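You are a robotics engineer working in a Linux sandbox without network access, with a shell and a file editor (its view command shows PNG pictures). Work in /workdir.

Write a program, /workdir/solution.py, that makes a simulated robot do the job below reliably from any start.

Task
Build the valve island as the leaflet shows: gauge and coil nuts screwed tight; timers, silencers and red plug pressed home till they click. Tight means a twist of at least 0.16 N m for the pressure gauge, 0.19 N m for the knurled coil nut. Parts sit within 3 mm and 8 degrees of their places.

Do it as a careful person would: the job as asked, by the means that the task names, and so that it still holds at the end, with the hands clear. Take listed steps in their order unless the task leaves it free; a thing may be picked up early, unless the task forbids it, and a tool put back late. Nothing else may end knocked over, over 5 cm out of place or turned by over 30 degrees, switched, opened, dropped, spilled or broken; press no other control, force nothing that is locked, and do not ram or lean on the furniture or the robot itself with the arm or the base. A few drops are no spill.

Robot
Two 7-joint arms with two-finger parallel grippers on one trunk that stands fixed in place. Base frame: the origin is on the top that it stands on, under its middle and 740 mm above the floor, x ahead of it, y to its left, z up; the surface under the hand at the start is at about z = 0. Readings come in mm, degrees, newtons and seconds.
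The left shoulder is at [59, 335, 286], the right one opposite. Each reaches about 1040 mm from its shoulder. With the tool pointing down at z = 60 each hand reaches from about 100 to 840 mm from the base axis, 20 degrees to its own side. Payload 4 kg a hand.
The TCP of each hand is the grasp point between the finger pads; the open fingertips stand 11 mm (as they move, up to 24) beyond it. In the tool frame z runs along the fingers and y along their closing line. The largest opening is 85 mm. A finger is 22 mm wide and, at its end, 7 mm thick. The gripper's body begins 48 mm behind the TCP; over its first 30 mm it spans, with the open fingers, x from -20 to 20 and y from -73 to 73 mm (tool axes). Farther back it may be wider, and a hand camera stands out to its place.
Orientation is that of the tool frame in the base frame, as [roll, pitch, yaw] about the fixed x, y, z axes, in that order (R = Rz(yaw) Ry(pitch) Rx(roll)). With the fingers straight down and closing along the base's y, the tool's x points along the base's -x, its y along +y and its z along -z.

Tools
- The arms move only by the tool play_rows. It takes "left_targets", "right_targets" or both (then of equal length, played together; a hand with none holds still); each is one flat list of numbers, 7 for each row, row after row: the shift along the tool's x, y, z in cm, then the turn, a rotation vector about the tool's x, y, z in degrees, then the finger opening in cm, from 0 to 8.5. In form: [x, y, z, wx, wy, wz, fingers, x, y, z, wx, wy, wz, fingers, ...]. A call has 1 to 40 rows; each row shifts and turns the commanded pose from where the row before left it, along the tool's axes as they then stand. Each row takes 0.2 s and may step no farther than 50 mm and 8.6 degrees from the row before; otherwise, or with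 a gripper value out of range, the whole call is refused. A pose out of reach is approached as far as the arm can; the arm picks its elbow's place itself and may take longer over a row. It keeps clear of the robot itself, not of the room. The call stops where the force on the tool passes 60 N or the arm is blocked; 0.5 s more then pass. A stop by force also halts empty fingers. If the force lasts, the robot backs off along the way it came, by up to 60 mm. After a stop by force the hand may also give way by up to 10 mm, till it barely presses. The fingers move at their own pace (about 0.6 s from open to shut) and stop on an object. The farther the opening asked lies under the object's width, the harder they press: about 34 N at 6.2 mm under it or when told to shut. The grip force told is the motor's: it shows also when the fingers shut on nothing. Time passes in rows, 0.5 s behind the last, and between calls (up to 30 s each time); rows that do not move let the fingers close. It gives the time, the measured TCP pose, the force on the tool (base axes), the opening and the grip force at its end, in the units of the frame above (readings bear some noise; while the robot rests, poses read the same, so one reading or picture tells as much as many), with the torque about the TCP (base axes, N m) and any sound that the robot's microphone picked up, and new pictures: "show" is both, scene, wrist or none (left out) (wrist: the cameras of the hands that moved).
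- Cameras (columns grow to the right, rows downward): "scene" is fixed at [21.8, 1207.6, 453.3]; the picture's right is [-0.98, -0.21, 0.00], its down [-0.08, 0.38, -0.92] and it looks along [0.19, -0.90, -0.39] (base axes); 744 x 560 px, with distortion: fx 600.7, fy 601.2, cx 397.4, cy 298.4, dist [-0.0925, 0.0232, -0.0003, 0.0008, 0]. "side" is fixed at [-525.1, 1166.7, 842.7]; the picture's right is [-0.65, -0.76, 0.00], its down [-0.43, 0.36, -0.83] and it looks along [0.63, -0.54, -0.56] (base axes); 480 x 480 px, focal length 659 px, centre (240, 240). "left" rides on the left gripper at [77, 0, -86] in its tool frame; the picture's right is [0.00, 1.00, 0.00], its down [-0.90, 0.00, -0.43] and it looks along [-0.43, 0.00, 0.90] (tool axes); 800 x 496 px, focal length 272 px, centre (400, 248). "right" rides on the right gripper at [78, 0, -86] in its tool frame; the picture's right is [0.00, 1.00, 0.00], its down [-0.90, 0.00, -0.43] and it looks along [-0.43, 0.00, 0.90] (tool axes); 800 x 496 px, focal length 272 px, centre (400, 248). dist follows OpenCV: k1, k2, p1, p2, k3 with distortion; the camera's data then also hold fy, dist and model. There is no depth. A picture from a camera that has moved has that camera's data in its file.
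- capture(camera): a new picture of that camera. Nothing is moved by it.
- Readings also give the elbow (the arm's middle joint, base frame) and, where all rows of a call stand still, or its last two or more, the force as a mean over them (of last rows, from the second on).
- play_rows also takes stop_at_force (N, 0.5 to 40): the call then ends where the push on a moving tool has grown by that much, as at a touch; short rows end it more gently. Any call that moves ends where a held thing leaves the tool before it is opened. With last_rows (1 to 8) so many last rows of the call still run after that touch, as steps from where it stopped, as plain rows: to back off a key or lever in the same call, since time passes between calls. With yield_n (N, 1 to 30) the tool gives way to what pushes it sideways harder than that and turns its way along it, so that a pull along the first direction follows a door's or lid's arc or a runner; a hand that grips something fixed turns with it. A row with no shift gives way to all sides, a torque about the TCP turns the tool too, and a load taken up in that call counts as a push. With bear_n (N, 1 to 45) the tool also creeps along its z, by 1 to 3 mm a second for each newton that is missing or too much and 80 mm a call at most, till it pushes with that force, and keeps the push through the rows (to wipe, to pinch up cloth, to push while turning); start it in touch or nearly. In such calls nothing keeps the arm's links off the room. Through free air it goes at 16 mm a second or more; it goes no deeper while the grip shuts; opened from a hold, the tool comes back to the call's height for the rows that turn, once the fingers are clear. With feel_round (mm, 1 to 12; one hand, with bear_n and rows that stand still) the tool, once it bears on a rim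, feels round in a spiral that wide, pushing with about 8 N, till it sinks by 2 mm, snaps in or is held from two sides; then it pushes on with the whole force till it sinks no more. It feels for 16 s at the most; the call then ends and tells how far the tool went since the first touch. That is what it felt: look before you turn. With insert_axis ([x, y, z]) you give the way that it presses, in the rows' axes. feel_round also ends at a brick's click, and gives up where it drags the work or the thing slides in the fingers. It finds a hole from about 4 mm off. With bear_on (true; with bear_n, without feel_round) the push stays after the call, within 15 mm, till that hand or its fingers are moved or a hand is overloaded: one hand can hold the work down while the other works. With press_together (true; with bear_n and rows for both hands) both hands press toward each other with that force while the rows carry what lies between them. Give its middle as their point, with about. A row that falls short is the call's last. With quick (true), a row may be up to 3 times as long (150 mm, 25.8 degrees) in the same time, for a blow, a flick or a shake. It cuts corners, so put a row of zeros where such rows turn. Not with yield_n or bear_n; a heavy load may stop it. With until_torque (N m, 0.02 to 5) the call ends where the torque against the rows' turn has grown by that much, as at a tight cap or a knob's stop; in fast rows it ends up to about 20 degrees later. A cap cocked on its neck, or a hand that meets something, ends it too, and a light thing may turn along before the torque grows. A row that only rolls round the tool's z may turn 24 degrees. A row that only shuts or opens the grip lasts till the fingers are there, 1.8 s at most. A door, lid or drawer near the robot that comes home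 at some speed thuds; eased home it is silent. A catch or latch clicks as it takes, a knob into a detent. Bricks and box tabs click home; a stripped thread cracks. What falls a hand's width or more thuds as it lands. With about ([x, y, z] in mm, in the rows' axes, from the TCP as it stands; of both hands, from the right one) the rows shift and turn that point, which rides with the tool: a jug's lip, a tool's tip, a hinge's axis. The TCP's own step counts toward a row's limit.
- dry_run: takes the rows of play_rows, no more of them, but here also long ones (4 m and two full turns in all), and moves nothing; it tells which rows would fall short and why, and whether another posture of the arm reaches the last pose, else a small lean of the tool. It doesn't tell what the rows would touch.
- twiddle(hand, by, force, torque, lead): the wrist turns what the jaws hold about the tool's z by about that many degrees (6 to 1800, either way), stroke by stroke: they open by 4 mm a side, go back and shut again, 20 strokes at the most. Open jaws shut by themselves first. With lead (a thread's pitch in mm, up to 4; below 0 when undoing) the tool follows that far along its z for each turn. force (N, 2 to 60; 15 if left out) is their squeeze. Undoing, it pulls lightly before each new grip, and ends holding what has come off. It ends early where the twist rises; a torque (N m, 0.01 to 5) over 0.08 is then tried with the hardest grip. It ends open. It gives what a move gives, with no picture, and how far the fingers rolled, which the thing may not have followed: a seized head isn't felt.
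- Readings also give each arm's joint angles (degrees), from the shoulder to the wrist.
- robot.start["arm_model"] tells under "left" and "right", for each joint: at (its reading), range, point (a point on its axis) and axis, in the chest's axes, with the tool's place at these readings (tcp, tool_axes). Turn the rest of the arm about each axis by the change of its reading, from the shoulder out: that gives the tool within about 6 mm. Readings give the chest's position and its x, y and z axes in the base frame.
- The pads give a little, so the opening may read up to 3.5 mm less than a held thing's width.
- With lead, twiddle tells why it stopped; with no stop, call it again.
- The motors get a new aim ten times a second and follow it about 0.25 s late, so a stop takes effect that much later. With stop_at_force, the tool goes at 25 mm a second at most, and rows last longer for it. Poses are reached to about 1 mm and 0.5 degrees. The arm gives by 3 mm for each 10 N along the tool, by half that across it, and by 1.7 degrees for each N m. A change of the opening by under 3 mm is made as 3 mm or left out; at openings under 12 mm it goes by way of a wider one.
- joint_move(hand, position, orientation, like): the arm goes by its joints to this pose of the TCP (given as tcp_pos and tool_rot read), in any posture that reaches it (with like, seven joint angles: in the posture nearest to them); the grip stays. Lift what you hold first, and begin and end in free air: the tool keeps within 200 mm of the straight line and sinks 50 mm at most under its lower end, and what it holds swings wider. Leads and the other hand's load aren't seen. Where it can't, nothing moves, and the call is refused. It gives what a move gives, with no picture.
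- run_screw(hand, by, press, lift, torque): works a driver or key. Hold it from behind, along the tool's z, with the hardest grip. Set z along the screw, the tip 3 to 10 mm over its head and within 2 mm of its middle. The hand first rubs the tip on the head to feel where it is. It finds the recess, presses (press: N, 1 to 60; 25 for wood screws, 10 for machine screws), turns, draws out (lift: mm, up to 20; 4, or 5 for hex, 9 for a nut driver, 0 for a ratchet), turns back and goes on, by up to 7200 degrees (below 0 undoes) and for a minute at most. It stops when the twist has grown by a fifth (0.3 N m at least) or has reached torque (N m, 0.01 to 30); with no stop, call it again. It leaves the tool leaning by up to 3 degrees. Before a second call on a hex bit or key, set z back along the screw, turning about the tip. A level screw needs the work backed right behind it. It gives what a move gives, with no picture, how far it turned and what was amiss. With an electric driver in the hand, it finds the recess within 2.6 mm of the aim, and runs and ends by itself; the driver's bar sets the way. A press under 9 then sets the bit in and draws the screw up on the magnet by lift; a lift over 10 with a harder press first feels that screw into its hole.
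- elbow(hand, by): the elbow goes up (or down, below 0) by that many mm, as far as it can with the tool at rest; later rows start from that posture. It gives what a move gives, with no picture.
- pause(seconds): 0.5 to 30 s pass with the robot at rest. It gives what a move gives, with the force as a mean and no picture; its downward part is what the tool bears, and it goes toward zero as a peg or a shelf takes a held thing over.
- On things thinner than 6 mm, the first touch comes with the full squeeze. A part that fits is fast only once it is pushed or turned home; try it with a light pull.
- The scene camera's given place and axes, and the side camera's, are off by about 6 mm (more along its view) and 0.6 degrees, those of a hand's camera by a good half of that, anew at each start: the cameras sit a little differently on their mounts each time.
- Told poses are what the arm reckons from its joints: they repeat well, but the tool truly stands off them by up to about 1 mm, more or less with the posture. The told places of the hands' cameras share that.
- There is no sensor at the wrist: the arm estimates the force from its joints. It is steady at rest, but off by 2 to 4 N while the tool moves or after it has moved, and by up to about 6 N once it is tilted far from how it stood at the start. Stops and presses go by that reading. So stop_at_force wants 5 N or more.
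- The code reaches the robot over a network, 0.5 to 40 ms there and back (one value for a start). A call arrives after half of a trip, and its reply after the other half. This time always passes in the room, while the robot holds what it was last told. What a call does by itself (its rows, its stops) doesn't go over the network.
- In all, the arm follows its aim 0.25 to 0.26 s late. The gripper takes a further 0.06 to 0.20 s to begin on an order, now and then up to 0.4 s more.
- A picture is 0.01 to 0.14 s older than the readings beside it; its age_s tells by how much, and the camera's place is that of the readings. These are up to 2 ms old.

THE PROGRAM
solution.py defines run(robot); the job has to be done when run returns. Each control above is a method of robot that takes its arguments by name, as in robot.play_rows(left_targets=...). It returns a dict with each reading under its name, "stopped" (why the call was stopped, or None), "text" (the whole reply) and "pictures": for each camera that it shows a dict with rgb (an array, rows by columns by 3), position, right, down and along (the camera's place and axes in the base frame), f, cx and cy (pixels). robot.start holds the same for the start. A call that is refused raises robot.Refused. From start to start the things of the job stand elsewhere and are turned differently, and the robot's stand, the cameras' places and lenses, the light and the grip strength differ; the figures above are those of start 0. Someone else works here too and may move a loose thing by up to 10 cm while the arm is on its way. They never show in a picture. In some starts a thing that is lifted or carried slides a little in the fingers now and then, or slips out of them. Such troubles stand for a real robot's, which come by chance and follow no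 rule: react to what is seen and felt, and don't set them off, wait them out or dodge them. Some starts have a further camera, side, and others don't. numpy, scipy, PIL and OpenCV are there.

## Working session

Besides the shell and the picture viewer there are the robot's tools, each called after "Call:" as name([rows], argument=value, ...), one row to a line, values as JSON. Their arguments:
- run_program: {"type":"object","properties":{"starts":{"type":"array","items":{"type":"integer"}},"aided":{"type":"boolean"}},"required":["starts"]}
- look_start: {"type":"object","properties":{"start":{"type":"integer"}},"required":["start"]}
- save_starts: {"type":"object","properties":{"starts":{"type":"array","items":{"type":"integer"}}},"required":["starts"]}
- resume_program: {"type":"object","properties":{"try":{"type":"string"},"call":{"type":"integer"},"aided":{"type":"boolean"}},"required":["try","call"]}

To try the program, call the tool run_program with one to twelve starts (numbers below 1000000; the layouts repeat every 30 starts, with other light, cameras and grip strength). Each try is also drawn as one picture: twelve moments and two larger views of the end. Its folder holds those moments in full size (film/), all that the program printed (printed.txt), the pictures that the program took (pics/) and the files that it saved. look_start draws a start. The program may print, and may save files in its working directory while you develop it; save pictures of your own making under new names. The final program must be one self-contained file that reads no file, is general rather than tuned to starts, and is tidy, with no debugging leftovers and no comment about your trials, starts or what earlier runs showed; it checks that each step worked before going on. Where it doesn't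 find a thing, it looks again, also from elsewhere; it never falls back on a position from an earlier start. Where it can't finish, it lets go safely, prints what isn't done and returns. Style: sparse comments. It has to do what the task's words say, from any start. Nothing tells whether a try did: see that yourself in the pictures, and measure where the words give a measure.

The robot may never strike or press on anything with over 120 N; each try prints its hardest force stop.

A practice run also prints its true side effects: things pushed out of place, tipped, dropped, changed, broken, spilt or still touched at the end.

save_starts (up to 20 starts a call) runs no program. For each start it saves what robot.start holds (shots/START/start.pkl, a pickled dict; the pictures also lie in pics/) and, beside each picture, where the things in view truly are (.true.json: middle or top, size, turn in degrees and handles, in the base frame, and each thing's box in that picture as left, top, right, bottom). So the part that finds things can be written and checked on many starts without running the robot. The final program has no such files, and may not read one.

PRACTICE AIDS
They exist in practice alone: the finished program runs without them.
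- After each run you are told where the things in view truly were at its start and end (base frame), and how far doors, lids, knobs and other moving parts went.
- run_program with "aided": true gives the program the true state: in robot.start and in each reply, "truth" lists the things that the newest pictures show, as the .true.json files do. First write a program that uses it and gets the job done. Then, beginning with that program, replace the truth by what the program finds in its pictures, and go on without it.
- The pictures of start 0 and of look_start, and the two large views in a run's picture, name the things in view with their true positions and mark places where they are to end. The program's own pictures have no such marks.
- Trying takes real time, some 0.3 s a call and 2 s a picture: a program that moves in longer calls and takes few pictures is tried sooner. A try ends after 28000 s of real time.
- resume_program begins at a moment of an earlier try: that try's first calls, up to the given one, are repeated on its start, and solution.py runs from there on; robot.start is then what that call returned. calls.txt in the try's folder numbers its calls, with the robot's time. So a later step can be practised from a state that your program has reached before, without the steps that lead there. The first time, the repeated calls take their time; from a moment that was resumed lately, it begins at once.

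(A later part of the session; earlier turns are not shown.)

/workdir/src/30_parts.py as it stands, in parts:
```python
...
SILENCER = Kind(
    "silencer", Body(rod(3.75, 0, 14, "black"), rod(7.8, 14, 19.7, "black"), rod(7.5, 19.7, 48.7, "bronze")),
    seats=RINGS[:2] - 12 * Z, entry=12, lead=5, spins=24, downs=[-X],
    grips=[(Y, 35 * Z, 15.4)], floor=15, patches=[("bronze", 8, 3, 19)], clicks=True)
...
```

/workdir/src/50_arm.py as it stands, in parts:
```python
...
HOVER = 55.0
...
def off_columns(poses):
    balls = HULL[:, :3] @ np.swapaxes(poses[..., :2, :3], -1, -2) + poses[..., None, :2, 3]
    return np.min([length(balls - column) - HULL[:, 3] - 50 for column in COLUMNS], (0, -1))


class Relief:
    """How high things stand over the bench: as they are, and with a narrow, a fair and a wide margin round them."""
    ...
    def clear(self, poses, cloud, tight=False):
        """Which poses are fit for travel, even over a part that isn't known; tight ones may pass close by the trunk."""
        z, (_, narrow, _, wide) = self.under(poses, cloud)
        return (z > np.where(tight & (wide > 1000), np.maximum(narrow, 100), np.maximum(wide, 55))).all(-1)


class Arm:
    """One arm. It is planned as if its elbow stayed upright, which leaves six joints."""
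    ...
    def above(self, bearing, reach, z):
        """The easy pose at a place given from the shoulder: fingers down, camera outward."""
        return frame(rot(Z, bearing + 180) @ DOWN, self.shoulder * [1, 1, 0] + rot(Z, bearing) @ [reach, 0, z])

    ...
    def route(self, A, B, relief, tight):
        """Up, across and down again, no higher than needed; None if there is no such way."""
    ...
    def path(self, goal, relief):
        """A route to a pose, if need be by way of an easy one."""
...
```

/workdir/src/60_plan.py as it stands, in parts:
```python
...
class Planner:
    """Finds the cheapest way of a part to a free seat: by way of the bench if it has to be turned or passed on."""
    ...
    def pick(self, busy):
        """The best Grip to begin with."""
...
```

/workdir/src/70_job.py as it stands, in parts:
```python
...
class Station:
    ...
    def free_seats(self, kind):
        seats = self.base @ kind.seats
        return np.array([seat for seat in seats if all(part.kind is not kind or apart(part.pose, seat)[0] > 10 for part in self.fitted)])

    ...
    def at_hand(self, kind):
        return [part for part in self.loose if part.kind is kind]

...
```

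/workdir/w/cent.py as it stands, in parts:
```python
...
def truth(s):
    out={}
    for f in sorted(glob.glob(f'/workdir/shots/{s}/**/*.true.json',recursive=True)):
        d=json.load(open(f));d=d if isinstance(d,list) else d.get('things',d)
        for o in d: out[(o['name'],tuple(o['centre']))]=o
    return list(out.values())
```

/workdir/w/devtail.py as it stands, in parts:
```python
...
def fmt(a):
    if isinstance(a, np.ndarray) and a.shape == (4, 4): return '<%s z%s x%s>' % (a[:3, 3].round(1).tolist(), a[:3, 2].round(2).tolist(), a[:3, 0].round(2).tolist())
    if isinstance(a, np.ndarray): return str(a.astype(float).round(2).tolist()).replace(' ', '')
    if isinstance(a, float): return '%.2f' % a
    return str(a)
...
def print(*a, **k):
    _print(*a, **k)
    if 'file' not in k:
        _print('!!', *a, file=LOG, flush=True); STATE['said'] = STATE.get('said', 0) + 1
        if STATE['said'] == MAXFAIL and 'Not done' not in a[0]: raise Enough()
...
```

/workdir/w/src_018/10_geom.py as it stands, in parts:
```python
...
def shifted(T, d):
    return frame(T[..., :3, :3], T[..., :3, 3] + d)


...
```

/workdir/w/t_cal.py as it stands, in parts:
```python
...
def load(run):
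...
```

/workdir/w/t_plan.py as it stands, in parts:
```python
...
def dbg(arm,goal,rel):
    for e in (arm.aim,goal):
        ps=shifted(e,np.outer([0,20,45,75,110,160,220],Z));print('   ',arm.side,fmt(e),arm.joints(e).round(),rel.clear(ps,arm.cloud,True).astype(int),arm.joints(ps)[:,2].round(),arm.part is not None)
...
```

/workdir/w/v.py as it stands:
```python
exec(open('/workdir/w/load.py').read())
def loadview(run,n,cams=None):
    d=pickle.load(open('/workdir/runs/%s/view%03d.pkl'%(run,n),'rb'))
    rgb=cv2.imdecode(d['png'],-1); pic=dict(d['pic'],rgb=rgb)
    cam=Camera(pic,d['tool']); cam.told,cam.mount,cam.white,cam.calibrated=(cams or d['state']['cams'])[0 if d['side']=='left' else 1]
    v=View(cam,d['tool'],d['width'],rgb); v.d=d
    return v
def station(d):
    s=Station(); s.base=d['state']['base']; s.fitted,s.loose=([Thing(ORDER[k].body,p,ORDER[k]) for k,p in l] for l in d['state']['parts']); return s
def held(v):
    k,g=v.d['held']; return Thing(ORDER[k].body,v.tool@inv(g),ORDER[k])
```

```bash
cd /workdir && cat src/40_vision.py; grep -n 'found timer' runs/019_start27/log.txt
```

```text
# ---------------------------------------------------------------- seeing

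def told_pose(picture):
    U, _, V = np.linalg.svd(np.column_stack([picture[axis] for axis in ("right", "down", "along")]))
    return frame(U @ V, picture["position"])


class Camera:
    """A hand's camera: its place on the tool, its lens, and the colour the bench has in it."""

    def __init__(self, picture, tool):
        self.mount = self.told = inv(tool) @ told_pose(picture)
        self.f, self.centre = picture["f"], np.array([picture["cx"], picture["cy"]]) - 0.5
        self.size = np.array(picture["rgb"].shape[1::-1])
        self.white, self.calibrated = None, False


class View:
    def __init__(self, camera, tool, opening, rgb=None):
        self.camera, self.tool, self.opening = camera, tool, opening
        self.hand = Thing(gripper(round(opening)), tool)
        self.image = None if rgb is None else cv2.GaussianBlur(rgb.astype(np.float32), (0, 0), 0.7)

    @property
    def pose(self):
        return self.tool @ self.camera.mount

    @property
    def eye(self):
        return self.pose[:3, 3]

    def project(self, points):
        pose = self.pose
        q = (points - pose[:3, 3]) @ pose[:3, :3]
        return self.camera.centre + self.camera.f * q[..., :2] / np.maximum(q[..., 2:], 1)

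    def pixels(self, points):
        uv = np.clip(self.project(points) + 0.5, 0, self.camera.size - 1).astype(int)
        return uv[..., 1], uv[..., 0]

    def on_level(self, uv, z):
        rays = lifted((uv - self.camera.centre) / self.camera.f, 1) @ self.pose[:3, :3].T
        return self.eye + rays * ((z - self.eye[2]) / np.minimum(rays[:, 2:], -1e-3))

    def in_the_way(self, things, point, radius):
        """Those things that may hide some of a ball."""
        return [thing for thing in things if thing.hides(point[None], self.eye, radius)[0]]

    def sees(self, points, things):
        uv = self.project(points)
        seen = (uv > 5).all(1) & (uv < self.camera.size - 6).all(1)
        for thing, grow in [(self.hand, 1.2)] + [(thing, -0.4) for thing in things]:
            seen[seen] = ~thing.hides(points[seen], self.eye, grow)
        return seen

    @cached_property
    def likeness(self):
        """How well each pixel suits each colour, from 0 to 1."""
        r, g, b = np.moveaxis(self.image / self.camera.white.astype(np.float32), -1, 0)
        reddish, yellowish = (r - g) / (r + g + 0.12), (g - b) / (g + b + 0.12)
        grey = ramp(np.maximum(abs(reddish), abs(yellowish)), 0.2, 0.1)
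        window = np.ones((int(45 * self.camera.f / self.eye[2]) | 1,) * 2, np.uint8)
        dark = np.maximum(ramp(g, 0.5, 0.3), ramp(g / (cv2.morphologyEx(g, cv2.MORPH_CLOSE, window) + 0.01), 0.75, 0.5))
        warm = ramp(reddish, 0.42, 0.28)
        layers = {"black": dark * grey, "red": ramp(reddish, 0.14, 0.3), "yellow": ramp(yellowish, 0.16, 0.32) * warm,
                  "bronze": ramp(reddish, 0.03, 0.07) * ramp(yellowish, 0.04, 0.1) * ramp(yellowish, 0.55, 0.42) * warm}
        plain = 0.6 * grey * ramp(g, 0.2, 0.4)
        return np.stack([layers.get(colour, plain) for colour in COLOURS]).astype(np.float16)

    def edge(self, uv, normals, reach, contrast):
        """How far along each normal the picture has an edge of the right sense, and how clear it is."""
        steps = np.arange(-reach - 1.5, reach + 1.51, 0.5)
        across = np.array([-1, 0, 1])[:, None] * (normals[:, ::-1] * [-1, 1])[:, None, None]
        at = (uv[:, None, None] + steps[:, None, None] * normals[:, None, None] + across).astype(np.float32)
        profile = cv2.remap(self.image, at.reshape(len(uv), -1, 2), None, cv2.INTER_CUBIC).reshape(len(uv), -1, 3, 3).mean(2)
        change = (profile[:, 2:] - profile[:, :-2]) * 100 / self.camera.white
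        size = length(change)
        before, peak, after = size[:, :-2], size[:, 1:-1], size[:, 2:]
        good = (peak >= before) & (peak > after) & (peak > 3) & (np.sum(change[:, 1:-1] * contrast[:, None], -1) >= 0)
        merit = good * np.sqrt(peak) * np.exp(-(steps[2:-2] / reach) ** 2)
        best = np.arange(len(uv)), merit.argmax(1)
        a, b, c = before[best], peak[best], after[best]
        return steps[2:-2][best[1]] + 0.25 * (a - c) / np.minimum(a - 2 * b + c, -1e-6), good[best] * b / (b + 6)

    def misfits(self, body, pose, things, reach):
        """For each edge point that shows: its place, the pixels it moves by per mm, its misfit, weight and clearness."""
        points, tangents, inward, contrast = body.edges(apply(inv(pose), self.eye))
        points = apply(pose, points)
        seen = self.sees(points, things)
        if not seen.any():
            return np.zeros((0, 9))
        points, tangents, inward = points[seen], tangents[seen] @ pose[:3, :3].T, inward[seen] @ pose[:3, :3].T
        uv = self.project(points)
        normals = unit(self.project(points + 0.1 * tangents) - uv)[:, ::-1] * [-1, 1]
        normals[np.sum((self.project(points + 0.1 * inward) - uv) * normals, 1) < 0] *= -1
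        misfit, clearness = self.edge(uv, normals, reach, contrast[seen])
        q = (points - self.eye) @ self.pose[:3, :3]
        slope = lifted(normals, -np.sum(normals * q[:, :2], 1) / q[:, 2]) * self.camera.f / q[:, 2:]
        weight = length(np.cross(tangents, unit(points - self.eye))) * np.minimum(1, body.spacing * self.camera.f / q[:, 2] / 3)
        return np.column_stack([points, slope @ self.pose[:3, :3].T, misfit, weight, clearness])


def jacobian(rows, about):
    """How the misfits change with a shift along and a turn about the axes of a frame."""
    slope, axes = rows[:, 3:6], about[:3, :3]
    return np.hstack([slope @ axes, np.radians(np.cross(rows[:, :3] - about[:3, 3], slope)) @ axes])


def robust_step(J, rows, so_far, slack, reach):
    step, stiffness = np.zeros(len(slack)), 1 / np.square(slack)
    for scale in np.array([2, 1.5, 1, 1, 1, 1]) * max(0.4, reach / 4):
        weight = 4 * rows[:, 7] * rows[:, 8] / (1 + ((rows[:, 6] - J @ step) / scale) ** 2) ** 2
        step = np.linalg.solve(J.T @ (J * weight[:, None]) + np.diag(stiffness), J.T @ (weight * rows[:, 6]) - stiffness * so_far)
    return step


def nudge(step):
    return frame(rot(step[3:], 1.0), step[:3])


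def fit(body, pose, views, things, slack, axes=np.eye(3), reaches=(4, 3, 2, 2), doubt=8):
    """The pose at which a body's edges suit the pictures best, and the share found of them and of some doubt."""
    middle = apply(pose, body.middle)
    hiders = [view.in_the_way(things, middle, body.radius + 10) for view in views]
    so_far = np.zeros(6)
    for reach in reaches:
        rows = np.vstack([view.misfits(body, pose, near, reach) for view, near in zip(views, hiders)])
        about = frame(axes, apply(pose, body.middle))
        J = jacobian(rows, about)
        step = robust_step(J, rows, so_far, slack, reach)
        pose, so_far = about @ nudge(step) @ inv(about) @ pose, so_far + step
    found = rows[:, 8] * np.exp(-((rows[:, 6] - J @ step) / 0.9) ** 2)
    return pose, found @ rows[:, 7] / (rows[:, 7].sum() + doubt)


def calibrate(camera, views, base, things, slack, guess):
    """The camera's place on the hand and the manifold's pose by pictures of that, and the share of its edges found."""
    slack, so_far = np.array([3, 3, 6, 0.4, 0.4, 0.4, *slack]), np.pad(guess, (0, 9))
    camera.mount = camera.told @ frame(p=guess)
    for reach in (12, 10, 8, 6, 4, 3, 2, 2):
        rows = [view.misfits(MANIFOLD, base, things, reach) for view in views]
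        J = [np.hstack([-jacobian(seen, view.pose), jacobian(seen, base)]) for seen, view in zip(rows, views)]
        step = robust_step(np.vstack(J), np.vstack(rows), so_far, slack, reach)
        camera.mount, base, so_far = camera.mount @ nudge(step[:6]), base @ nudge(step[6:]), so_far + step
    return camera.mount, base, fit(MANIFOLD, base, views, things, np.full(6, 0.01), reaches=(2,))[1]


def find_manifold(view):
    """The manifold's pose by its three blue rings, or None."""
    bright = view.image[view.image[..., 1] >= np.percentile(view.image[..., 1], 75)]
    if view.camera.white is None:
        view.camera.white = np.median(bright, 0)
    blue = np.log((view.image[..., 2] + 20) / (view.image[..., 0] + 20))
    size = 5 * view.camera.f / (view.eye[2] - TOP)
    blue = ndimage.gaussian_filter(blue, size) - ndimage.gaussian_filter(blue, 3 * size)
    peaks = np.argwhere((blue == ndimage.maximum_filter(blue, 9)) & (blue > 0.04))
    peaks = peaks[np.argsort(-blue[tuple(peaks.T)])[:40]]
    points, found = view.on_level(peaks[:, ::-1], RINGS[0, 2]), []
    for a, b in product(points, points):
        if abs(length(b - a) / length(RINGS[1] - RINGS[0]) - 1) > 0.08:
            continue
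        R = rot(Z, np.degrees(np.arctan2(a[0] - b[0], b[1] - a[1])))
        base = frame(R, (a + b) / 2 - R @ RINGS[:2].mean(0))
        if length(points - apply(base, RINGS[2])).min() < 7:
            found.append(fit(MANIFOLD, base, [view], [], (8, 8, 8, 0.5, 0.5, 3), reaches=(6, 5, 4, 3, 2, 2)))
    base, share = max(found, key=lambda f: f[1], default=(None, 0))
    note("manifold", len(found), share)
    if share > 0.25:
        R = rot(Z, np.degrees(np.arctan2(base[1, 0], base[0, 0])))
        return frame(R, base[:3, 3] * [1, 1, 0])


def colour_evidence(body, pose, shifts, views, hiders):
    """For each shift of a pose: how many pixels speak for the body less those against, and the share that suits it."""
    points, normals, areas, colours = body.skin(body.radius / 7)
    suiting, covered, attainable = np.zeros(len(shifts)), 0, 1e-6
    for view, things in zip(views, hiders):
        eye = apply(inv(pose), view.eye)
        weight = areas * np.sum(normals * unit(eye - points), 1) * (view.camera.f / length(eye - points)) ** 2
        seen = weight > 0
        seen[seen] = ~body.hides(points[seen], eye) & view.sees(apply(pose, points[seen]), things)
        likeness = view.likeness[(colours[seen], *view.pixels(apply(pose, points[seen]) + shifts[:, None]))]
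        suiting += likeness.astype(float) @ weight[seen]
        covered += weight[seen].sum()
        attainable += weight[seen] @ np.where(np.isin(colours[seen], PLAIN), 0.6, 1)
    return 2 * suiting - covered, suiting / attainable


def best_pose(kind, poses, shifts, views, things, slack, tries=4, **options):
    """Tries poses and shifts by colour, fits the best by their edges, and gives the winner with its score."""
    body = kind.body
    middle = apply(poses[0], body.middle)
    hiders = [view.in_the_way(things, middle, body.radius + 25) for view in views]
    evidence = np.array([colour_evidence(body, pose, shifts, views, hiders)[0] for pose in poses])
    poses = shifted(poses, shifts[evidence.argmax(1)])
    tried, found = [], []
    for pose in poses[np.argsort(-evidence.max(1))]:
        if len(tried) < tries and all(apart(other @ kind.twins, pose)[1].min() > 20 for other in tried):
            tried.append(pose)
            found.append(judged(kind, pose, views, things, slack, **options))
    return max(found, key=lambda f: f[1])


def judged(kind, pose, views, things, slack, **options):
    """A part's pose fitted by its edges, and a score from 0 to 1 that counts its colours too."""
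    pose, share = fit(kind.body, pose, views, things, slack, **options)
    suiting = colour_evidence(kind.body, pose, np.zeros((1, 3)), views, [things] * len(views))[1][0]
    note("   judged", kind.name, pose, share, suiting, quiet=True)
    return pose, share * ramp(suiting, 0.3, 0.9)


def settled(body, pose):
    """A pose with the small error in its height taken out, if it rests on the bench, the rack or the manifold."""
    gaps = [0, RACK.extent(Z), TOP] - apply(pose, body.corners)[..., 2].min()
    gap = gaps[abs(gaps).argmin()]
    return shifted(pose, gap * Z * (abs(gap) < 3))


def likely_places(patch, views, cells, visible):
    """Points of a grid on the bench over which a patch of colour shows, the best first."""
    colour, height, inner, outer = patch
    ring = lifted(SIDES[::2], 0)
    heat, weight = 0, 0.3
    for view, seen in zip(views, visible):
        layer = view.likeness[COLOURS.index(colour)]
        within, around = (layer[view.pixels(cells[seen][:, None] + height * Z + r * ring)].mean(1) for r in (inner, outer))
        own = np.zeros(seen.shape)
        own[seen] = within - around
        heat, weight = heat + own, weight + seen
    heat = ndimage.gaussian_filter(heat / weight, min(inner, abs(outer - inner)) / 6)
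    peaks = (heat == ndimage.maximum_filter(heat, 1 + 2 * round(max(inner, outer) / 6))) & (heat > 0.15)
    note("  places", patch, np.sort(heat[peaks])[::-1][:8], quiet=True)
    return cells[peaks][np.argsort(-heat[peaks])]


def find_parts(kind, count, views, things, cells, visible, least):
    """The best finds for so many parts of a kind, with their scores."""
    found = []
    for place in np.vstack([likely_places(patch, views, cells, visible)[:count + 3] for patch in kind.patches]):
        if any(length((part.middle - place)[:2]) < 0.7 * kind.body.radius for part, score in found if score > SURE):
            continue
        around = place + 12 * Z + lifted(SIDES[::4] * kind.body.radius / 2, 0)
        sharpness = np.array([view.sees(around, things).mean() / length(view.eye - place) for view in views])
        near = [views[i] for i in np.argsort(-sharpness)[:4] if sharpness[i] > 0]
        shifts = grid(*[np.linspace(-0.45, 0.45, 11) * kind.body.radius] * 2, [0])
        poses = shifted(kind.lies(kind.rests, 15), place)
        pose, score = best_pose(kind, poses, shifts, near, things, (4, 4, 0.3, 0.5, 0.5, 8))
        if score < SURE and len(near) > 1:
            pose, score = max((pose, score), leaning(kind, pose, near, things), key=lambda f: f[1])
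        note("  found", kind.name, apply(pose, kind.body.middle), pose, score, len(near), quiet=True)
        found.append((Thing(kind.body, settled(kind.body, pose), kind), score))
    kept = []
    for part, score in sorted(found, key=lambda f: -f[1]):
        if score > least and all(length(part.middle - other.middle) > 0.8 * kind.body.radius for other, _ in kept):
            kept.append((part, score))
    return kept[:count]


def leaning(kind, pose, views, things):
    """Another fit, for a part that may lean on something."""
    middle, axis = apply(pose, kind.body.middle), pose[:3, 1]
    poses = turned(pose, axis, np.arange(-25, 26, 12.5), middle)
    pose, score = best_pose(kind, poses, grid([-3, 0, 3], [-3, 0, 3], [0, 3, 6, 9]), views, things, (3, 3, 3, 6, 6, 6), tries=2)
    return pose, 0.9 * score


SURE, FAIR, FAINT = 0.5, 0.3, 0.2
167:     found timer [369.35,633.64,14.81] <[369.4, 633.5, -0.3] z[-0.01, 0.01, 1.0] x[1.0, 0.01, 0.01]> 0.43 4
174:     found timer [349.47,463.55,14.78] <[349.4, 463.5, 29.9] z[0.01, 0.0, -1.0] x[0.02, -1.0, -0.0]> 0.36 4
181:     found timer [318.58,340.26,13.18] <[318.6, 340.0, -2.0] z[-0.0, 0.02, 1.0] x[0.58, 0.82, -0.01]> 0.46 4
188:     found timer [284.04,255.68,15.03] <[284.0, 255.7, 30.2] z[-0.0, 0.0, -1.0] x[-0.81, -0.59, 0.0]> 0.00 4
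195:     found timer [414.23,299.83,13.41] <[427.3, 292.1, 13.4] z[-0.86, 0.51, -0.0] x[0.0, 0.0, -1.0]> 0.00 4
202:     found timer [133.15,312.91,13.31] <[118.0, 313.2, 13.3] z[1.0, -0.02, -0.0] x[-0.0, -0.0, -1.0]> 0.00 4
203:found timer [318.58,340.26,15.43] <[318.6, 340.0, 0.3] z[-0.0, 0.02, 1.0] x[0.58, 0.82, -0.01]> 0.46
204:found timer [369.35,633.64,15.32] <[369.4, 633.5, 0.2] z[-0.01, 0.01, 1.0] x[1.0, 0.01, 0.01]> 0.43
205:found timer [349.47,463.55,15.27] <[349.4, 463.5, 30.4] z[0.01, 0.0, -1.0] x[0.02, -1.0, -0.0]> 0.36
1121:     found timer [223.85,312.89,13.35] <[224.1, 328.0, 13.3] z[-0.01, -1.0, 0.0] x[-1.0, 0.01, 0.0]> 0.00 1
1128:     found timer [131.68,310.07,13.34] <[144.8, 302.6, 13.3] z[-0.87, 0.5, 0.0] x[0.5, 0.87, 0.0]> 0.00 2
1133:     found timer [155.05,311.42,13.34] <[141.9, 319.0, 13.3] z[0.87, -0.5, 0.0] x[-0.5, -0.87, -0.0]> 0.00 1
1138:     found timer [205.17,307.66,13.35] <[220.0, 304.4, 13.4] z[-0.98, 0.21, 0.0] x[0.21, 0.98, -0.0]> 0.00 1
1153:     found timer [278.67,263.71,13.37] <[271.2, 276.9, 13.4] z[0.49, -0.87, -0.0] x[-0.0, 0.0, -1.0]> 0.00 2
1160:     found timer [130.74,317.21,13.34] <[116.0, 313.6, 13.3] z[0.97, 0.24, -0.0] x[0.24, -0.97, -0.0]> 0.00 3
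1167:     found timer [370.68,319.59,13.39] <[379.2, 307.1, 13.4] z[-0.56, 0.83, -0.0] x[-0.0, -0.0, -1.0]> 0.00 2
1174:     found timer [270.22,309.65,14.99] <[270.2, 309.6, 30.1] z[0.0, 0.0, -1.0] x[0.49, -0.87, -0.0]> 0.00 2
1189:     found timer [150.24,311.68,13.33] <[135.1, 312.2, 13.3] z[1.0, -0.03, -0.0] x[-0.03, -1.0, 0.0]> 0.00 4
1196:     found timer [287.69,253.03,13.34] <[292.3, 238.6, 13.3] z[-0.3, 0.95, 0.0] x[0.0, 0.0, -1.0]> 0.00 4
1203:     found timer [221.84,310.96,13.36] <[237.0, 310.7, 13.3] z[-1.0, 0.02, 0.0] x[0.02, 1.0, -0.0]> 0.00 4
1210:     found timer [206.0,311.16,13.36] <[221.1, 311.0, 13.4] z[-1.0, 0.01, -0.0] x[0.01, 1.0, -0.0]> 0.00 4
1224:     found timer [150.46,312.25,13.3] <[165.6, 311.5, 13.3] z[-1.0, 0.05, 0.0] x[0.05, 1.0, -0.0]> 0.00 4
1231:     found timer [292.87,254.43,13.21] <[303.5, 265.2, 13.2] z[-0.7, -0.71, 0.0] x[-0.0, -0.0, -1.0]> 0.00 4
1238:     found timer [178.34,306.65,13.37] <[163.2, 306.3, 13.4] z[1.0, 0.02, 0.0] x[0.0, -0.0, -1.0]> 0.00 4
1245:     found timer [101.38,593.76,15.09] <[101.4, 593.8, 30.2] z[-0.0, 0.0, -1.0] x[-1.0, 0.02, 0.0]> 0.00 4
1277:     found timer [136.57,303.08,13.32] <[148.0, 293.1, 13.3] z[-0.75, 0.66, -0.0] x[0.0, -0.0, -1.0]> 0.00 4
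1284:     found timer [286.89,255.09,13.31] <[282.8, 269.7, 13.3] z[0.27, -0.96, -0.0] x[-0.96, -0.27, -0.0]> 0.00 4
1291:     found timer [101.39,594.61,15.0] <[101.4, 594.6, 30.2] z[0.0, -0.0, -1.0] x[-1.0, 0.01, -0.0]> 0.00 4
1298:     found timer [134.57,520.48,45.46] <[140.6, 534.4, 45.5] z[-0.4, -0.92, -0.0] x[-0.92, 0.4, -0.0]> 0.00 4
1312:     found timer [151.49,307.5,13.32] <[136.7, 304.4, 13.3] z[0.98, 0.2, 0.0] x[0.2, -0.98, 0.0]> 0.00 4
1319:     found timer [160.81,308.09,13.37] <[145.9, 305.5, 13.4] z[0.99, 0.17, -0.0] x[0.17, -0.99, 0.0]> 0.00 4
1326:     found timer [296.79,253.56,13.52] <[311.4, 257.5, 13.5] z[-0.97, -0.26, 0.0] x[-0.26, 0.97, -0.0]> 0.00 4
1333:     found timer [104.26,590.25,15.09] <[104.3, 590.3, 30.2] z[-0.0, -0.0, -1.0] x[-1.0, 0.05, 0.0]> 0.00 3
1347:     found timer [360.01,301.18,13.44] <[372.5, 309.8, 13.4] z[-0.82, -0.57, 0.0] x[-0.57, 0.82, -0.0]> 0.00 3
1354:     found timer [103.86,591.43,15.09] <[103.9, 591.4, 30.2] z[0.0, 0.0, -1.0] x[-1.0, -0.0, -0.0]> 0.00 4
1361:     found timer [317.93,290.8,13.08] <[302.8, 290.9, 13.1] z[1.0, -0.0, 0.0] x[0.0, -0.0, -1.0]> 0.02 4
1368:     found timer [258.07,311.74,13.38] <[273.2, 311.6, 13.4] z[-1.0, 0.01, -0.0] x[0.01, 1.0, -0.0]> 0.00 4
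1383:     found timer [288.88,258.64,13.34] <[288.0, 273.8, 13.3] z[0.06, -1.0, 0.0] x[0.0, -0.0, -1.0]> 0.00 3
1390:     found timer [145.14,308.51,13.37] <[130.3, 305.7, 13.4] z[0.98, 0.19, 0.0] x[0.19, -0.98, -0.0]> 0.00 4
1397:     found timer [164.51,308.63,13.36] <[149.6, 305.8, 13.4] z[0.98, 0.19, 0.0] x[0.19, -0.98, -0.0]> 0.00 3
1404:     found timer [96.91,591.34,14.97] <[96.9, 591.3, 30.1] z[0.0, -0.0, -1.0] x[-1.0, -0.03, -0.0]> 0.00 4
```

```bash
cd /workdir && python - <<'E'
exec(open('/workdir/w/v.py').read())
for o in truth(7):
    print(o['name'], np.array(o['centre'][:2])-CENT[7][:2], o['centre'][2], o['size'], o['yaw'], o['tilt'])
import collections
R=collections.defaultdict(list)
for s in range(30):
    for o in truth(s):
        R[o['name']].append(np.array(o['centre'][:2])-np.array(CENT[s][:2]))
for k,v in R.items():
    v=np.array(v); print(k,len(v),v.min(0),v.max(0))
E
grep -n 'found coil nut' runs/019_start7/log.txt | head -8
```

```text
black solenoid coil [123.  39.] 18.0 [30.0, 62.0, 36.0] -27.0 0
black solenoid coil [ -63. -148.] 18.0 [30.0, 62.0, 36.0] -127.0 0
black solenoid coil [ 144. -128.] 18.0 [30.0, 62.0, 36.0] -105.0 0
bronze silencer [194.  12.] 8.0 [16.0, 16.0, 50.0] -129.0 90
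bronze silencer [-104.  223.] 8.0 [16.0, 16.0, 50.0] 24.0 90
red blanking plug [-136.   37.] 7.0 [14.0, 14.0, 32.0] -121.0 90
pressure gauge [ 65. 126.] 20.0 [40.0, 40.0, 37.0] -1.0 90
knurled coil nut [ -99. -311.] 7.0 [25.0, 25.0, 14.0] 172.0 0
yellow cycle timer [  38. -256.] 15.0 [27.0, 27.0, 30.0] 154.0 0
knurled coil nut [-84.  31.] 7.0 [25.0, 25.0, 14.0] -68.0 0
yellow cycle timer [126. -59.] 15.0 [27.0, 27.0, 30.0] -162.0 0
knurled coil nut [-237. -148.] 7.0 [25.0, 25.0, 14.0] -1.0 0
yellow cycle timer [  41. -156.] 15.0 [27.0, 27.0, 30.0] 77.0 0
leaflet [334. -15.] 133.0 [420.0, 193.0, 265.0] -91.0 0
large red gauge cup [ 132. -449.] 38.0 [58.0, 58.0, 76.0] -90.0 0
grey console deck [ 133. -605.] 5.0 [190.0, 94.0, 10.0] -90.0 0
black solenoid coil 90 [-208. -258.] [214. 228.]
bronze silencer 60 [-136. -160.] [227. 247.]
red blanking plug 30 [-187. -157.] [218. 227.]
pressure gauge 30 [-163. -125.] [219. 232.]
knurled coil nut 90 [-237. -311.] [227.  92.]
yellow cycle timer 90 [-221. -315.] [217. 135.]
large red gauge cup 17 [ 132. -449.] [ 132. -449.]
datum ball 6 [ 132. -377.] [ 132. -377.]
leaflet 26 [ 334. -605.] [354.  18.]
brass thumb nut 13 [ 132. -315.] [ 132. -315.]
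brass anvil 14 [  71. -400.] [  71. -330.]
blue riser 5 [  10. -405.] [  10. -347.]
grey console deck 9 [ 133. -605.] [ 133. -605.]
104:     found coil nut [176.05,596.33,6.89] <[176.1, 596.3, -0.1] z[-0.01, -0.0, 1.0] x[1.0, 0.0, 0.01]> 0.65 4
109:     found coil nut [23.06,417.32,7.06] <[23.1, 417.4, 0.1] z[-0.0, -0.0, 1.0] x[1.0, -0.0, 0.0]> 0.56 4
116:     found coil nut [141.25,791.54,12.07] <[143.4, 784.9, 12.1] z[-0.31, 0.95, 0.0] x[0.0, -0.0, 1.0]> 0.15 4
123:     found coil nut [402.27,766.38,10.83] <[395.3, 766.4, 10.0] z[0.99, -0.0, 0.12] x[-0.12, 0.0, 0.99]> 0.16 4
130:     found coil nut [199.46,759.45,11.98] <[202.8, 765.6, 12.0] z[-0.47, -0.88, 0.0] x[0.0, 0.0, 1.0]> 0.10 4
137:     found coil nut [465.69,587.43,24.06] <[470.4, 583.7, 27.7] z[-0.67, 0.53, -0.52] x[-0.41, 0.32, 0.86]> 0.18 4
138:found coil nut [176.05,596.33,7.04] <[176.1, 596.3, 0.0] z[-0.01, -0.0, 1.0] x[1.0, 0.0, 0.01]> 0.65
139:found coil nut [23.06,417.32,7.04] <[23.1, 417.4, 0.0] z[-0.0, -0.0, 1.0] x[1.0, -0.0, 0.0]> 0.56
```

```bash
cd /workdir && grep -n -E 'hemmed|plug' runs/019_start1/log.txt | grep -v judged | cut -c1-220 | head -30; cat w/t_p13.py | head -40
```

```text
218:     found red plug [335.24,219.87,6.64] <[326.2, 206.8, 6.6] z[0.57, 0.82, 0.0] x[-0.0, -0.0, 1.0]> 0.59 4
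219:found red plug [335.24,219.87,6.5] <[326.2, 206.8, 6.5] z[0.57, 0.82, 0.0] x[-0.0, -0.0, 1.0]> 0.59
371:hemmed silencer [176.53,342.89,7.79] 7.98 7.98
372:hemmed red plug [335.24,219.87,6.5] 76.27 1006.17
373:pick right red plug [335.24,219.87,6.5] cost 139.96 <[348.2, 238.6, 28.6] z[-0.08, -0.11, -0.99] x[0.56, 0.82, -0.14]> [63.0,67.0,44.0,1.0,77.0,7.0] 13 5
381:confirm red plug [-0.33,0.39,-0.02] 0.52 0.62
382:pick right red plug [334.91,220.26,6.5] cost 1013.55 <[352.6, 236.6, 26.9] z[-0.55, -0.48, -0.68] x[0.24, 0.69, -0.68]> [57.0,93.0,0.0,15.0,132.0,0.0] 13.40 10
384:!! Trying again: there is no way to take the red plug where it lies.
529:hemmed silencer [176.53,342.89,7.79] 7.98 7.98
530:hemmed red plug [334.91,220.26,6.5] 1006.17 1006.17
1197:pick right red plug [334.91,220.26,6.5] cost 1017.34 <[352.6, 236.6, 26.9] z[-0.55, -0.48, -0.68] x[0.24, 0.69, -0.68]> [57.0,93.0,0.0,15.0,132.0,0.0] 13.40 10
1199:!! Trying again: there is no way to take the red plug where it lies.
1200:pick right red plug [334.91,220.26,6.5] cost 1017.34 <[352.6, 236.6, 26.9] z[-0.55, -0.48, -0.68] x[0.24, 0.69, -0.68]> [57.0,93.0,0.0,15.0,132.0,0.0] 13.40 10
1202:!! Trying again: there is no way to take the red plug where it lies.
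1204:!! Not done: 1 of 1, red plug.
__name__='x'
exec(open('/workdir/w/t_plan.py').read())
exec(open('/workdir/w/v.py').read())
VERBOSE=1
for run,call,kind in (('018_start13',None,SILENCER),('018_start17',442,PLUG),('018_start28',531,SILENCER),('018_start1',None,PLUG)):
    st=int(run.split('start')[1]);rb=R(st);arms=[Arm(rb,s) for s in ('left','right')];arms[0].toll=8
    cs=sorted(int(f.split('state')[1][:-4]) for f in glob.glob(f'runs/{run}/state*.pkl'))
    if st==1: v=loadview(run,20);S=station(v.d)
    else: S=station(dict(state=pickle.load(open(f'runs/{run}/state{call or cs[-1]}.pkl','rb'))))
    if st==28: S.loose.append(Thing(SILENCER.body,frame(lay(-X)@rot(Z,0),(171,309,41)) if 0 else frame(np.column_stack([[0,0,1.],np.cross(unit(np.array([-.43,-.9,0])),Z),unit(np.array([-.43,-.9,0]))]),(171.2,309.2,41)),SILENCER))
    t=time.time()
    try:
        P=Planner(S.at_hand(kind),S.free_seats(kind),S.base,arms,S.things);G=P.pick(arms[1]);print(P.direct[arms[0]].min(),P.direct[arms[1]].min())
    except Setback as e: print(e)
    print(run,'%.1fs'%(time.time()-t))
```

```bash
cd /workdir && cat w/t_plan.py | head -70; sed -n 245,275p runs/019_start13/log.txt | grep -v judged | cut -c1-220; grep -n 'silencer' runs/019_start13/log.txt | grep -v judged | awk -F: '$1>272' | cut -c1-200 | head -30
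```

```text
exec(open('/workdir/w/load.py').read())
import os
NAME={'pressure gauge':GAUGE,'black solenoid coil':COIL,'knurled coil nut':NUT,'yellow cycle timer':TIMER,'bronze silencer':SILENCER,'red blanking plug':PLUG}
def true_parts(T,flip=0):
    out=[]
    for o in T:
        k=NAME.get(o['name'])
        if not k: continue
        c=np.array(o['centre'])
        if o['tilt']>150: R=rot(X,180)
        elif o['tilt']>40: R=rot(Z,o['yaw']+180*flip)@rot(Y,o['tilt'] if o['tilt']>95 else 90)@rot(Z,180)
        else: R=rot(Z,o['yaw']+90)
        T=frame(R,c-R@k.body.middle)
        low=apply(T,k.body.corners.reshape(-1,3))[:,2].min()
        out.append(Thing(k.body,shifted(T,-low*Z),k))
    return out
def dbg(arm,goal,rel):
    for e in (arm.aim,goal):
        ps=shifted(e,np.outer([0,20,45,75,110,160,220],Z));print('   ',arm.side,fmt(e),arm.joints(e).round(),rel.clear(ps,arm.cloud,True).astype(int),arm.joints(ps)[:,2].round(),arm.part is not None)
class R:
    def __init__(s,st): s.start=pickle.load(open(f'/workdir/shots/{st}/start.pkl','rb'))
if __name__=='__main__':
  for st in [int(a) for a in sys.argv[3:]] or range(30):
    if len(os.environ.get('WIDE','')): LOWEST[:]=-170,-25,25,-181,0,-181;HIGHEST[:]=170,115,143.5,181,112,181
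    VERBOSE=int(sys.argv[1]);t=time.time()
    rb=R(st);arms=[Arm(rb,s) for s in ('left','right')]
    base=frame(p=[*CENT[st],0]);loose=true_parts(truth(st),int(sys.argv[2]))
    fixed=[Thing(TRUNK,frame())]+[Thing(b,base) for b in (MANIFOLD,RACK,SURROUNDINGS)]
    busy=arms[0] if CENT[st][1]>400 else arms[1];out=[]
    for a,b in zip(arms,(80,-30)): a.aim=a.above(b,340,400)
    arms[1-arms.index(busy)].toll=8
    S=Station();S.base=base;S.loose=loose;s=''
    for p in list(loose):
        if MANIFOLD.distance(apply(inv(base),p.middle[None]))[0]<40 and hemmed_in(p,arms,S.things,S.coming(p.kind,True)):
          try:
            G=Planner([p],base@p.kind.seats,base,arms,S.things).pick(busy);arm=G.arm;loose.remove(p);arm.grasp=inv(p.pose)@G.tool;arm.width=G.width
            p.pose=Planner([p],base@p.kind.seats,base,arms,S.things+S.coming(p.kind)).put(arm,False)[0];loose.append(p)
            s+=' early %s %s%d'%(p.kind.name,arm.side[0],G.cost)
          except Setback: s+=' earlyFAIL'
    out.append(s)
    for k in ORDER:
        seats=list(base@k.seats);s=''
        for it in range(9):
            parts=[p for p in loose if p.kind is k]
            if not parts: break
            P=Planner(parts,np.array(seats),base,arms,fixed+loose)
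            try:
                G=P.pick(busy);arm,part,tool=G[1:4];busy=arm
                rel=Relief([x for x in fixed+loose if x is not part]);c1=effort(arm,tool[None],G.width,rel,G.play)[0]
                arm.opening=G.width+G.play
                r1=arm.path(shifted(tool,HOVER*Z),P.relief)
                if not r1: dbg(arm,shifted(tool,HOVER*Z),P.relief)
                loose.remove(part);arm.aim=tool;arm.grasp=inv(part.pose)@tool;arm.width=G.width;arm.part=part
                P=Planner([part],np.array(seats),base,arms,fixed+loose)
                pose,seat=P.put(arm,G.fitting)
                c2=effort(arm,shifted(pose@arm.grasp,k.short*Z*seat)[None],arm.width,P.relief,k.play if seat else 10)[0]
                r2=arm.path(shifted(pose@arm.grasp,(k.entry+15)*Z),P.relief)
                if not r2: dbg(arm,shifted(pose@arm.grasp,(k.entry+15)*Z),P.relief)
                arm.aim=shifted(pose@arm.grasp,HOVER*Z);arm.part=None
                s+=' %s%s%d/%d%s'%(arm.side[0],'' if seat else '*' if G.play>5 else '^',c1,c2,'' if r1 and r2 else '!')
                part.pose=pose
                if seat: fixed.append(part);seats=[x for x in seats if length(x[:3,3]-pose[:3,3])>1]
                else: loose.append(part)
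            except Setback as e: s+=' FAIL';break
        out.append(s)
    print(st,len(truth(st)),'|'.join(out),'%.0fs'%(time.time()-t),flush=True)
     found red plug [188.26,113.05,38.36] <[189.4, 128.9, 38.4] z[-0.07, -1.0, -0.0] x[-0.0, -0.0, 1.0]> 0.00 4
found red plug [174.37,93.73,6.51] <[172.7, 78.0, 6.5] z[0.11, 0.99, 0.0] x[-0.0, -0.0, 1.0]> 0.57
hemmed pressure gauge [120.05,118.99,18.34] 1.85 1.85
hemmed coil nut [287.6,251.92,7.06] 5.82 5.82
hemmed timer [288.08,112.29,15.22] 0.99 0.99
hemmed silencer [170.06,338.73,7.77] 20.14 20.84
hemmed silencer [138.13,301.27,7.88] 83.32 1004.89
pick right silencer [138.13,301.27,7.88] cost 147.95 <[139.9, 301.2, 31.7] z[-0.37, 0.07, -0.93] x[0.91, -0.17, -0.37]> [72.0,62.0,59.0,24.0,64.0,71.0] 49 5
   . 28 t96 r n11 [140.4,301.1,86.5] e [0.5,-0.1,-0.2] 0.1 F [0.4,0.6,0.5] Tz 0.00 w 54.00 q [76,58,8,58,-30,71,-70]
view 13 <[140.4, 301.1, 86.5] z[-0.37, 0.07, -0.93] x[0.91, -0.16, -0.37]> [0.0,0.19,0.19] [-0.36,1.84,0.11]
confirm silencer [0.19,0.37,0.01] 0.96 0.42
   . 30 t97 r n1 [140.7,302.1,74.2] e [0.6,0.6,0.5] 0.2 F [1.3,-0.2,1.3] Tz -0.06 w 54.00 q [76,59,8,59,-31,69,-70]
   . 31 t98 r n6 [140.3,300.9,44.9] e [0.2,-0.6,-0.8] 0.2 F [0.6,0.3,1.0] Tz 0.02 w 54.00 q [75,61,7,60,-31,66,-68]
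   . 32 t99 r n2 [140.3,301.5,36.5] e [0.2,-0.0,-0.2] 0.2 F [0.7,2.0,0.7] Tz 0.17 w 54.00 q [75,62,7,60,-31,65,-68]
   . 33 t100 r n1 [140.1,301.4,32.4] e [0.0,-0.1,0.7] 0.2 F [0.7,1.4,1.5] Tz 0.09 w 54.00 q [75,62,7,60,-31,65,-68]
   . 34 t102 r n1 [139.6,302.6,34.0] e [-0.5,1.1,2.3] 0.2 F [0.3,-0.8,3.3] Tz -0.14 w 36.30 q [75,62,7,60,-31,65,-68]
   . 35 t103 r n1 [139.7,302.0,31.9] e [-0.4,0.5,0.2] 0.2 F [-0.1,1.2,0.7] Tz -0.02 w 54.00 q [75,62,7,60,-31,65,-68]
trouble 
!! Trying again: the silencer isn't between the fingers.
   . 36 t104 r n2 [139.2,301.4,86.8] e [-0.9,-0.1,0.1] 0.2 F [-0.3,0.8,0.7] Tz -0.03 w 54.00 q [76,58,9,59,-31,70,-70]
== checkpoint 36 fitted 0 cpu 40
   . 37 t108 r n17 [194.7,217.9,137.5] e [0.5,0.8,1.1] 0.3 F [-0.8,0.1,0.1] Tz 0.11 w 54.00 q [77,55,-1,53,3,88,11]
286:     found silencer [131.58,289.74,7.58] <[125.9, 266.1, 7.7] z[0.23, 0.97, -0.0] x[0.0, 0.0, 1.0]> 0.52 2
293:     found silencer [138.35,-49.97,12.91] <[118.1, -58.4, 2.4] z[0.83, 0.35, 0.43] x[-0.38, -0.21, 0.9]> 0.00 2
300:     found silencer [258.27,-38.04,5.59] <[276.6, -22.7, 1.1] z[-0.75, -0.63, 0.18] x[0.15, 0.11, 0.98]> 0.05 2
307:     found silencer [169.66,339.09,7.79] <[151.1, 354.8, 7.8] z[0.76, -0.65, 0.0] x[-0.0, 0.0, 1.0]> 0.42 2
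308:found silencer [131.58,289.74,7.78] <[125.9, 266.1, 7.9] z[0.23, 0.97, -0.0] x[0.0, 0.0, 1.0]> 0.52
312:hemmed silencer [170.06,338.73,7.77] 15.65 16.42
314:hemmed silencer [131.58,289.74,7.78] 42.06 57.86
315:pick right silencer [131.58,289.74,7.78] cost 106.75 <[136.0, 288.7, 31.8] z[-0.49, 0.12, -0.87] x[0.84, -0.2, -0.5]> [69.0,62.0,64.0,34.0,63.0,64.0] 49 5
323:confirm silencer [0.26,-0.24,-0.01] 0.42 0.35
324:pick right silencer [131.85,289.5,7.78] cost 123.07 <[124.3, 259.0, 29.2] z[0.06, 0.25, -0.97] x[-0.23, -0.94, -0.26]> [85.0,48.0,92.0,-5.0,25.0,-167.0] 7 5
332:confirm silencer [-0.4,-0.15,-0.08] 0.27 0.47
359:hemmed silencer [170.06,338.73,7.77] 15.54 16.32
873:pick right silencer [286.53,50.38,7.8] cost 16.58 <[307.2, 38.4, 24.2] z[-0.75, 0.43, -0.5] x[-0.43, 0.25, 0.87]> [26.0,66.0,86.0,47.0,78.0,-157.0] 15.40 10
881:confirm silencer [1.38,-0.8,0.05] 0.25 0.54
910:pick right silencer [170.06,338.73,7.77] cost 98.83 <[170.1, 338.7, 27.3] z[0.0, 0.0, -1.0] x[0.76, -0.65, 0.0]> [81.0,67.0,45.0,0.0,68.0,121.0] 16 5
915:pick right silencer [170.06,338.73,7.77] cost 110.14 <[171.0, 337.9, 29.2] z[-0.2, 0.17, -0.97] x[-0.74, 0.62, 0.26]> [74.0,61.0,59.0,17.0,54.0,-75.0] 16 5
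921:pick right silencer [170.06,338.73,7.77] cost 122.57 <[173.1, 343.0, 29.2] z[0.0, 0.0, -1.0] x[0.55, 0.84, 0.0]> [80.0,67.0,43.0,0.0,70.0,24.0] 49 5
925:!! Not done: 1 of 2, silencer.
```

```bash
cd /workdir && cat > w/t2.py <<'E'
__name__='x'
exec(open('/workdir/w/t_plan.py').read())
exec(open('/workdir/w/v.py').read())
VERBOSE=1
run,call,st='019_start13',357,13
d=pickle.load(open(f'runs/{run}/state{call}.pkl','rb'))
rb=R(st);arms=[Arm(rb,s) for s in ('left','right')];arms[0].toll=8
for a,m in zip(arms,d['aims']): a.aim,a.opening=m
S=station(dict(state=d))
P=Planner(S.at_hand(SILENCER),S.free_seats(SILENCER),S.base,arms,S.things);G=P.pick(arms[1])
arm=G.arm;arm.opening=G.width+G.play
rel=Relief(S.things);goal=shifted(G.tool,HOVER*Z)
dbg(arm,goal,rel)
for e in (arm.aim,goal):
    ps=shifted(e,np.outer([0,20,45,75,110,160,220],Z));print(rel.clear(ps,arm.cloud,False).astype(int),off_columns(ps))
print(arm.path(goal,rel) is None)
for via in [arm.above(b,r,z) for r,z in ((420, 200), (520, 250), (380, 380), (230, 300)) for b in (81,90,99)]:
    print(fmt(via),rel.clear(via[None],arm.cloud,True),off_columns(via[None]),arm.route(arm.aim,via,rel,True) is not None,arm.route(via,goal,rel,True) is not None)
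E
python w/t2.py; cat src/20_body.py | sed -n 120,190p
```

```text
pick right silencer [170.06, 338.73, 7.77] cost 98.83 <[170.1, 338.7, 27.3] z[0.0, 0.0, -1.0] x[0.76, -0.65, 0.0]> [81.0, 67.0, 45.0, 0.0, 68.0, 121.0] 16 5
    right <[151.2, 137.9, 122.0] z[0.5, 0.14, -0.86] x[-0.83, -0.22, -0.52]> [ 98.  34. 108. -47.  44. -60.] [1 1 1 1 1 1 1] [108. 107. 105. 103. 100.  95.  87.] False
    right <[170.1, 338.7, 82.3] z[0.0, 0.0, -1.0] x[0.76, -0.65, 0.0]> [ 81.  63.  43.   0.  74. 121.] [1 1 1 1 1 1 1] [43. 41. 39. 35. 30. 16.  0.] False
[1 1 1 1 1 1 1] [83.6 83.6 83.6 83.6 83.6 83.6 83.6]
[0 0 0 0 0 0 0] [0.4 0.4 0.4 0.4 0.4 0.4 0.4]
True
<[125.8, 84.8, 200.0] z[0.0, 0.0, -1.0] x[0.16, 0.99, 0.0]> [ True] [110.69] True False
<[60.1, 90.0, 200.0] z[0.0, 0.0, -1.0] x[0.0, 1.0, 0.0]> [ True] [87.] True False
<[-5.6, 84.8, 200.0] z[0.0, 0.0, -1.0] x[-0.16, 0.99, 0.0]> [ True] [110.6] True False
<[141.4, 183.6, 250.0] z[0.0, 0.0, -1.0] x[0.16, 0.99, 0.0]> [ True] [40.11] True False
<[60.1, 190.0, 250.0] z[0.0, 0.0, -1.0] x[0.0, 1.0, 0.0]> [False] [-13.] False False
<[-21.2, 183.6, 250.0] z[0.0, 0.0, -1.0] x[-0.16, 0.99, 0.0]> [ True] [39.99] True False
<[119.5, 45.3, 380.0] z[0.0, 0.0, -1.0] x[0.16, 0.99, 0.0]> [ True] [144.92] True False
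<[60.1, 50.0, 380.0] z[0.0, 0.0, -1.0] x[0.0, 1.0, 0.0]> [ True] [127.] True False
<[0.7, 45.3, 380.0] z[0.0, 0.0, -1.0] x[-0.16, 0.99, 0.0]> [False] [144.86] False False
<[96.1, -102.8, 300.0] z[0.0, 0.0, -1.0] x[0.16, 0.99, 0.0]> [ True] [118.02] True False
<[60.1, -100.0, 300.0] z[0.0, 0.0, -1.0] x[0.0, 1.0, 0.0]> [ True] [118.] False False
<[24.1, -102.8, 300.0] z[0.0, 0.0, -1.0] x[-0.16, 0.99, 0.0]> [False] [117.98] False False
            x, y, a, b, r, z0, z1 = solid
            p, n, lengths = outline(solid, spacing)
            nx, ny, nz = (max(2, round(v / spacing)) for v in (2 * a, 2 * b, z1 - z0))
            own = [np.column_stack([lifted(p, z0 + (k + 0.5) / nz * (z1 - z0)), lifted(n, 0), lengths * (z1 - z0) / nz])
                   for k in range(nz)]
            face = ((grid(range(nx), range(ny)) + 0.5) / [nx, ny] * 2 - 1) * [a, b]
            face = face[length(np.maximum(abs(face) - [a - r, b - r], 0)) <= r] + [x, y]
            area = (4 * a * b - (4 - np.pi) * r * r) / len(face)
            own += [np.hstack([lifted(face, z), np.tile([0, 0, s, area], (len(face), 1))]) for z, s in ((z0, -1), (z1, 1))]
            rows.append(lifted(np.vstack(own), COLOURS.index(colour or "metal")))
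        rows = np.vstack(rows)
        for (x, y, a, b, r, z0, z1), colour in zip(self.solids, self.colours):
            if z0 == z1 and min(a, b) > spacing / 2:
                inside = length(np.maximum(abs(rows[:, :2] - [x, y]) - [a - r, b - r], 0)) <= r
                rows[inside & (abs(rows[:, 2] - z0) < 0.01), 7] = COLOURS.index(colour)
        rows = rows[self.distance(rows[:, :3] + 0.2 * rows[:, 3:6]) > 0]
        return rows[:, :3], rows[:, 3:6], rows[:, 6], rows[:, 7].astype(int)

    @cached_property
    def cloud(self):
        """Points all over the body, closer together on its small pieces."""
        points = []
        for solid, corners, radius in zip(self.bulk, self.corners, self.radii):
            spacing = np.clip(radius / 3, 5, 22)
            rim = np.vstack([outline(solid, spacing)[0], corners[1:24:6, :2]])
            points += [lifted(rim, z) for z in np.linspace(*solid[5:], 2 + int((solid[6] - solid[5]) / spacing))]
        points = np.vstack(points)
        return points[self.distance(points) > -0.5]


def fingertip(opening):
    """How far the fingertips stand beyond the TCP."""
    return np.sqrt(57.5 ** 2 - (opening / 2 - 5.7) ** 2) - 32.2


def fingers(opening, t):
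    h, pieces = opening / 2 + 0.4, [block(-24, 24, -38, 38, -100, -56)]
    for s in (-1, 1):
        pieces += [block(-11, 11, s * h, s * (h + 6.5), t - 37.5, t),
                   block(-8, 8, s * (h + 6), s * (h + 12), t - 40, t - 7),
                   block(-14, 14, s * (h + 1), s * (h + 15), t - 52, t - 35),
                   block(-14, 14, s * (h + 10), s * (h + 32), t - 62, t - 44),
                   block(-19.5, 19.5, s * (h / 2 + 5), s * (h + 14), t - 66, t - 42),
                   block(-19.5, 19.5, s * 7, s * (h / 2 + 48), -95, t - 62)]
    return pieces


@lru_cache(maxsize=None)
def gripper(opening):
    """What the hand's camera sees of the hand."""
    return Body(*fingers(opening, fingertip(opening)))


@lru_cache(maxsize=None)
def hand(opening, width):
    """The room that hand, camera and wrist take while the fingers go from an opening to a width."""
    return Body(*fingers(opening, fingertip(width)), rod(39, -150, -94), rod(48, -360, -135), block(-58, -35, -22, 22, -118, -78),
                block(0, 76, -48, 48, -175, -135), block(35, 70, -9, 9, -126, -96), block(62, 102, -17, 17, -117, -77))


class Thing:
    def __init__(self, body, pose, kind=None):
        self.body, self.pose, self.kind = body, pose, kind

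    @property
    def middle(self):
        return apply(self.pose, self.body.middle)

    def hides(self, points, eye, grow=-0.4):
        back = inv(self.pose)
        return self.body.hides(apply(back, points), apply(back, eye), grow)
```

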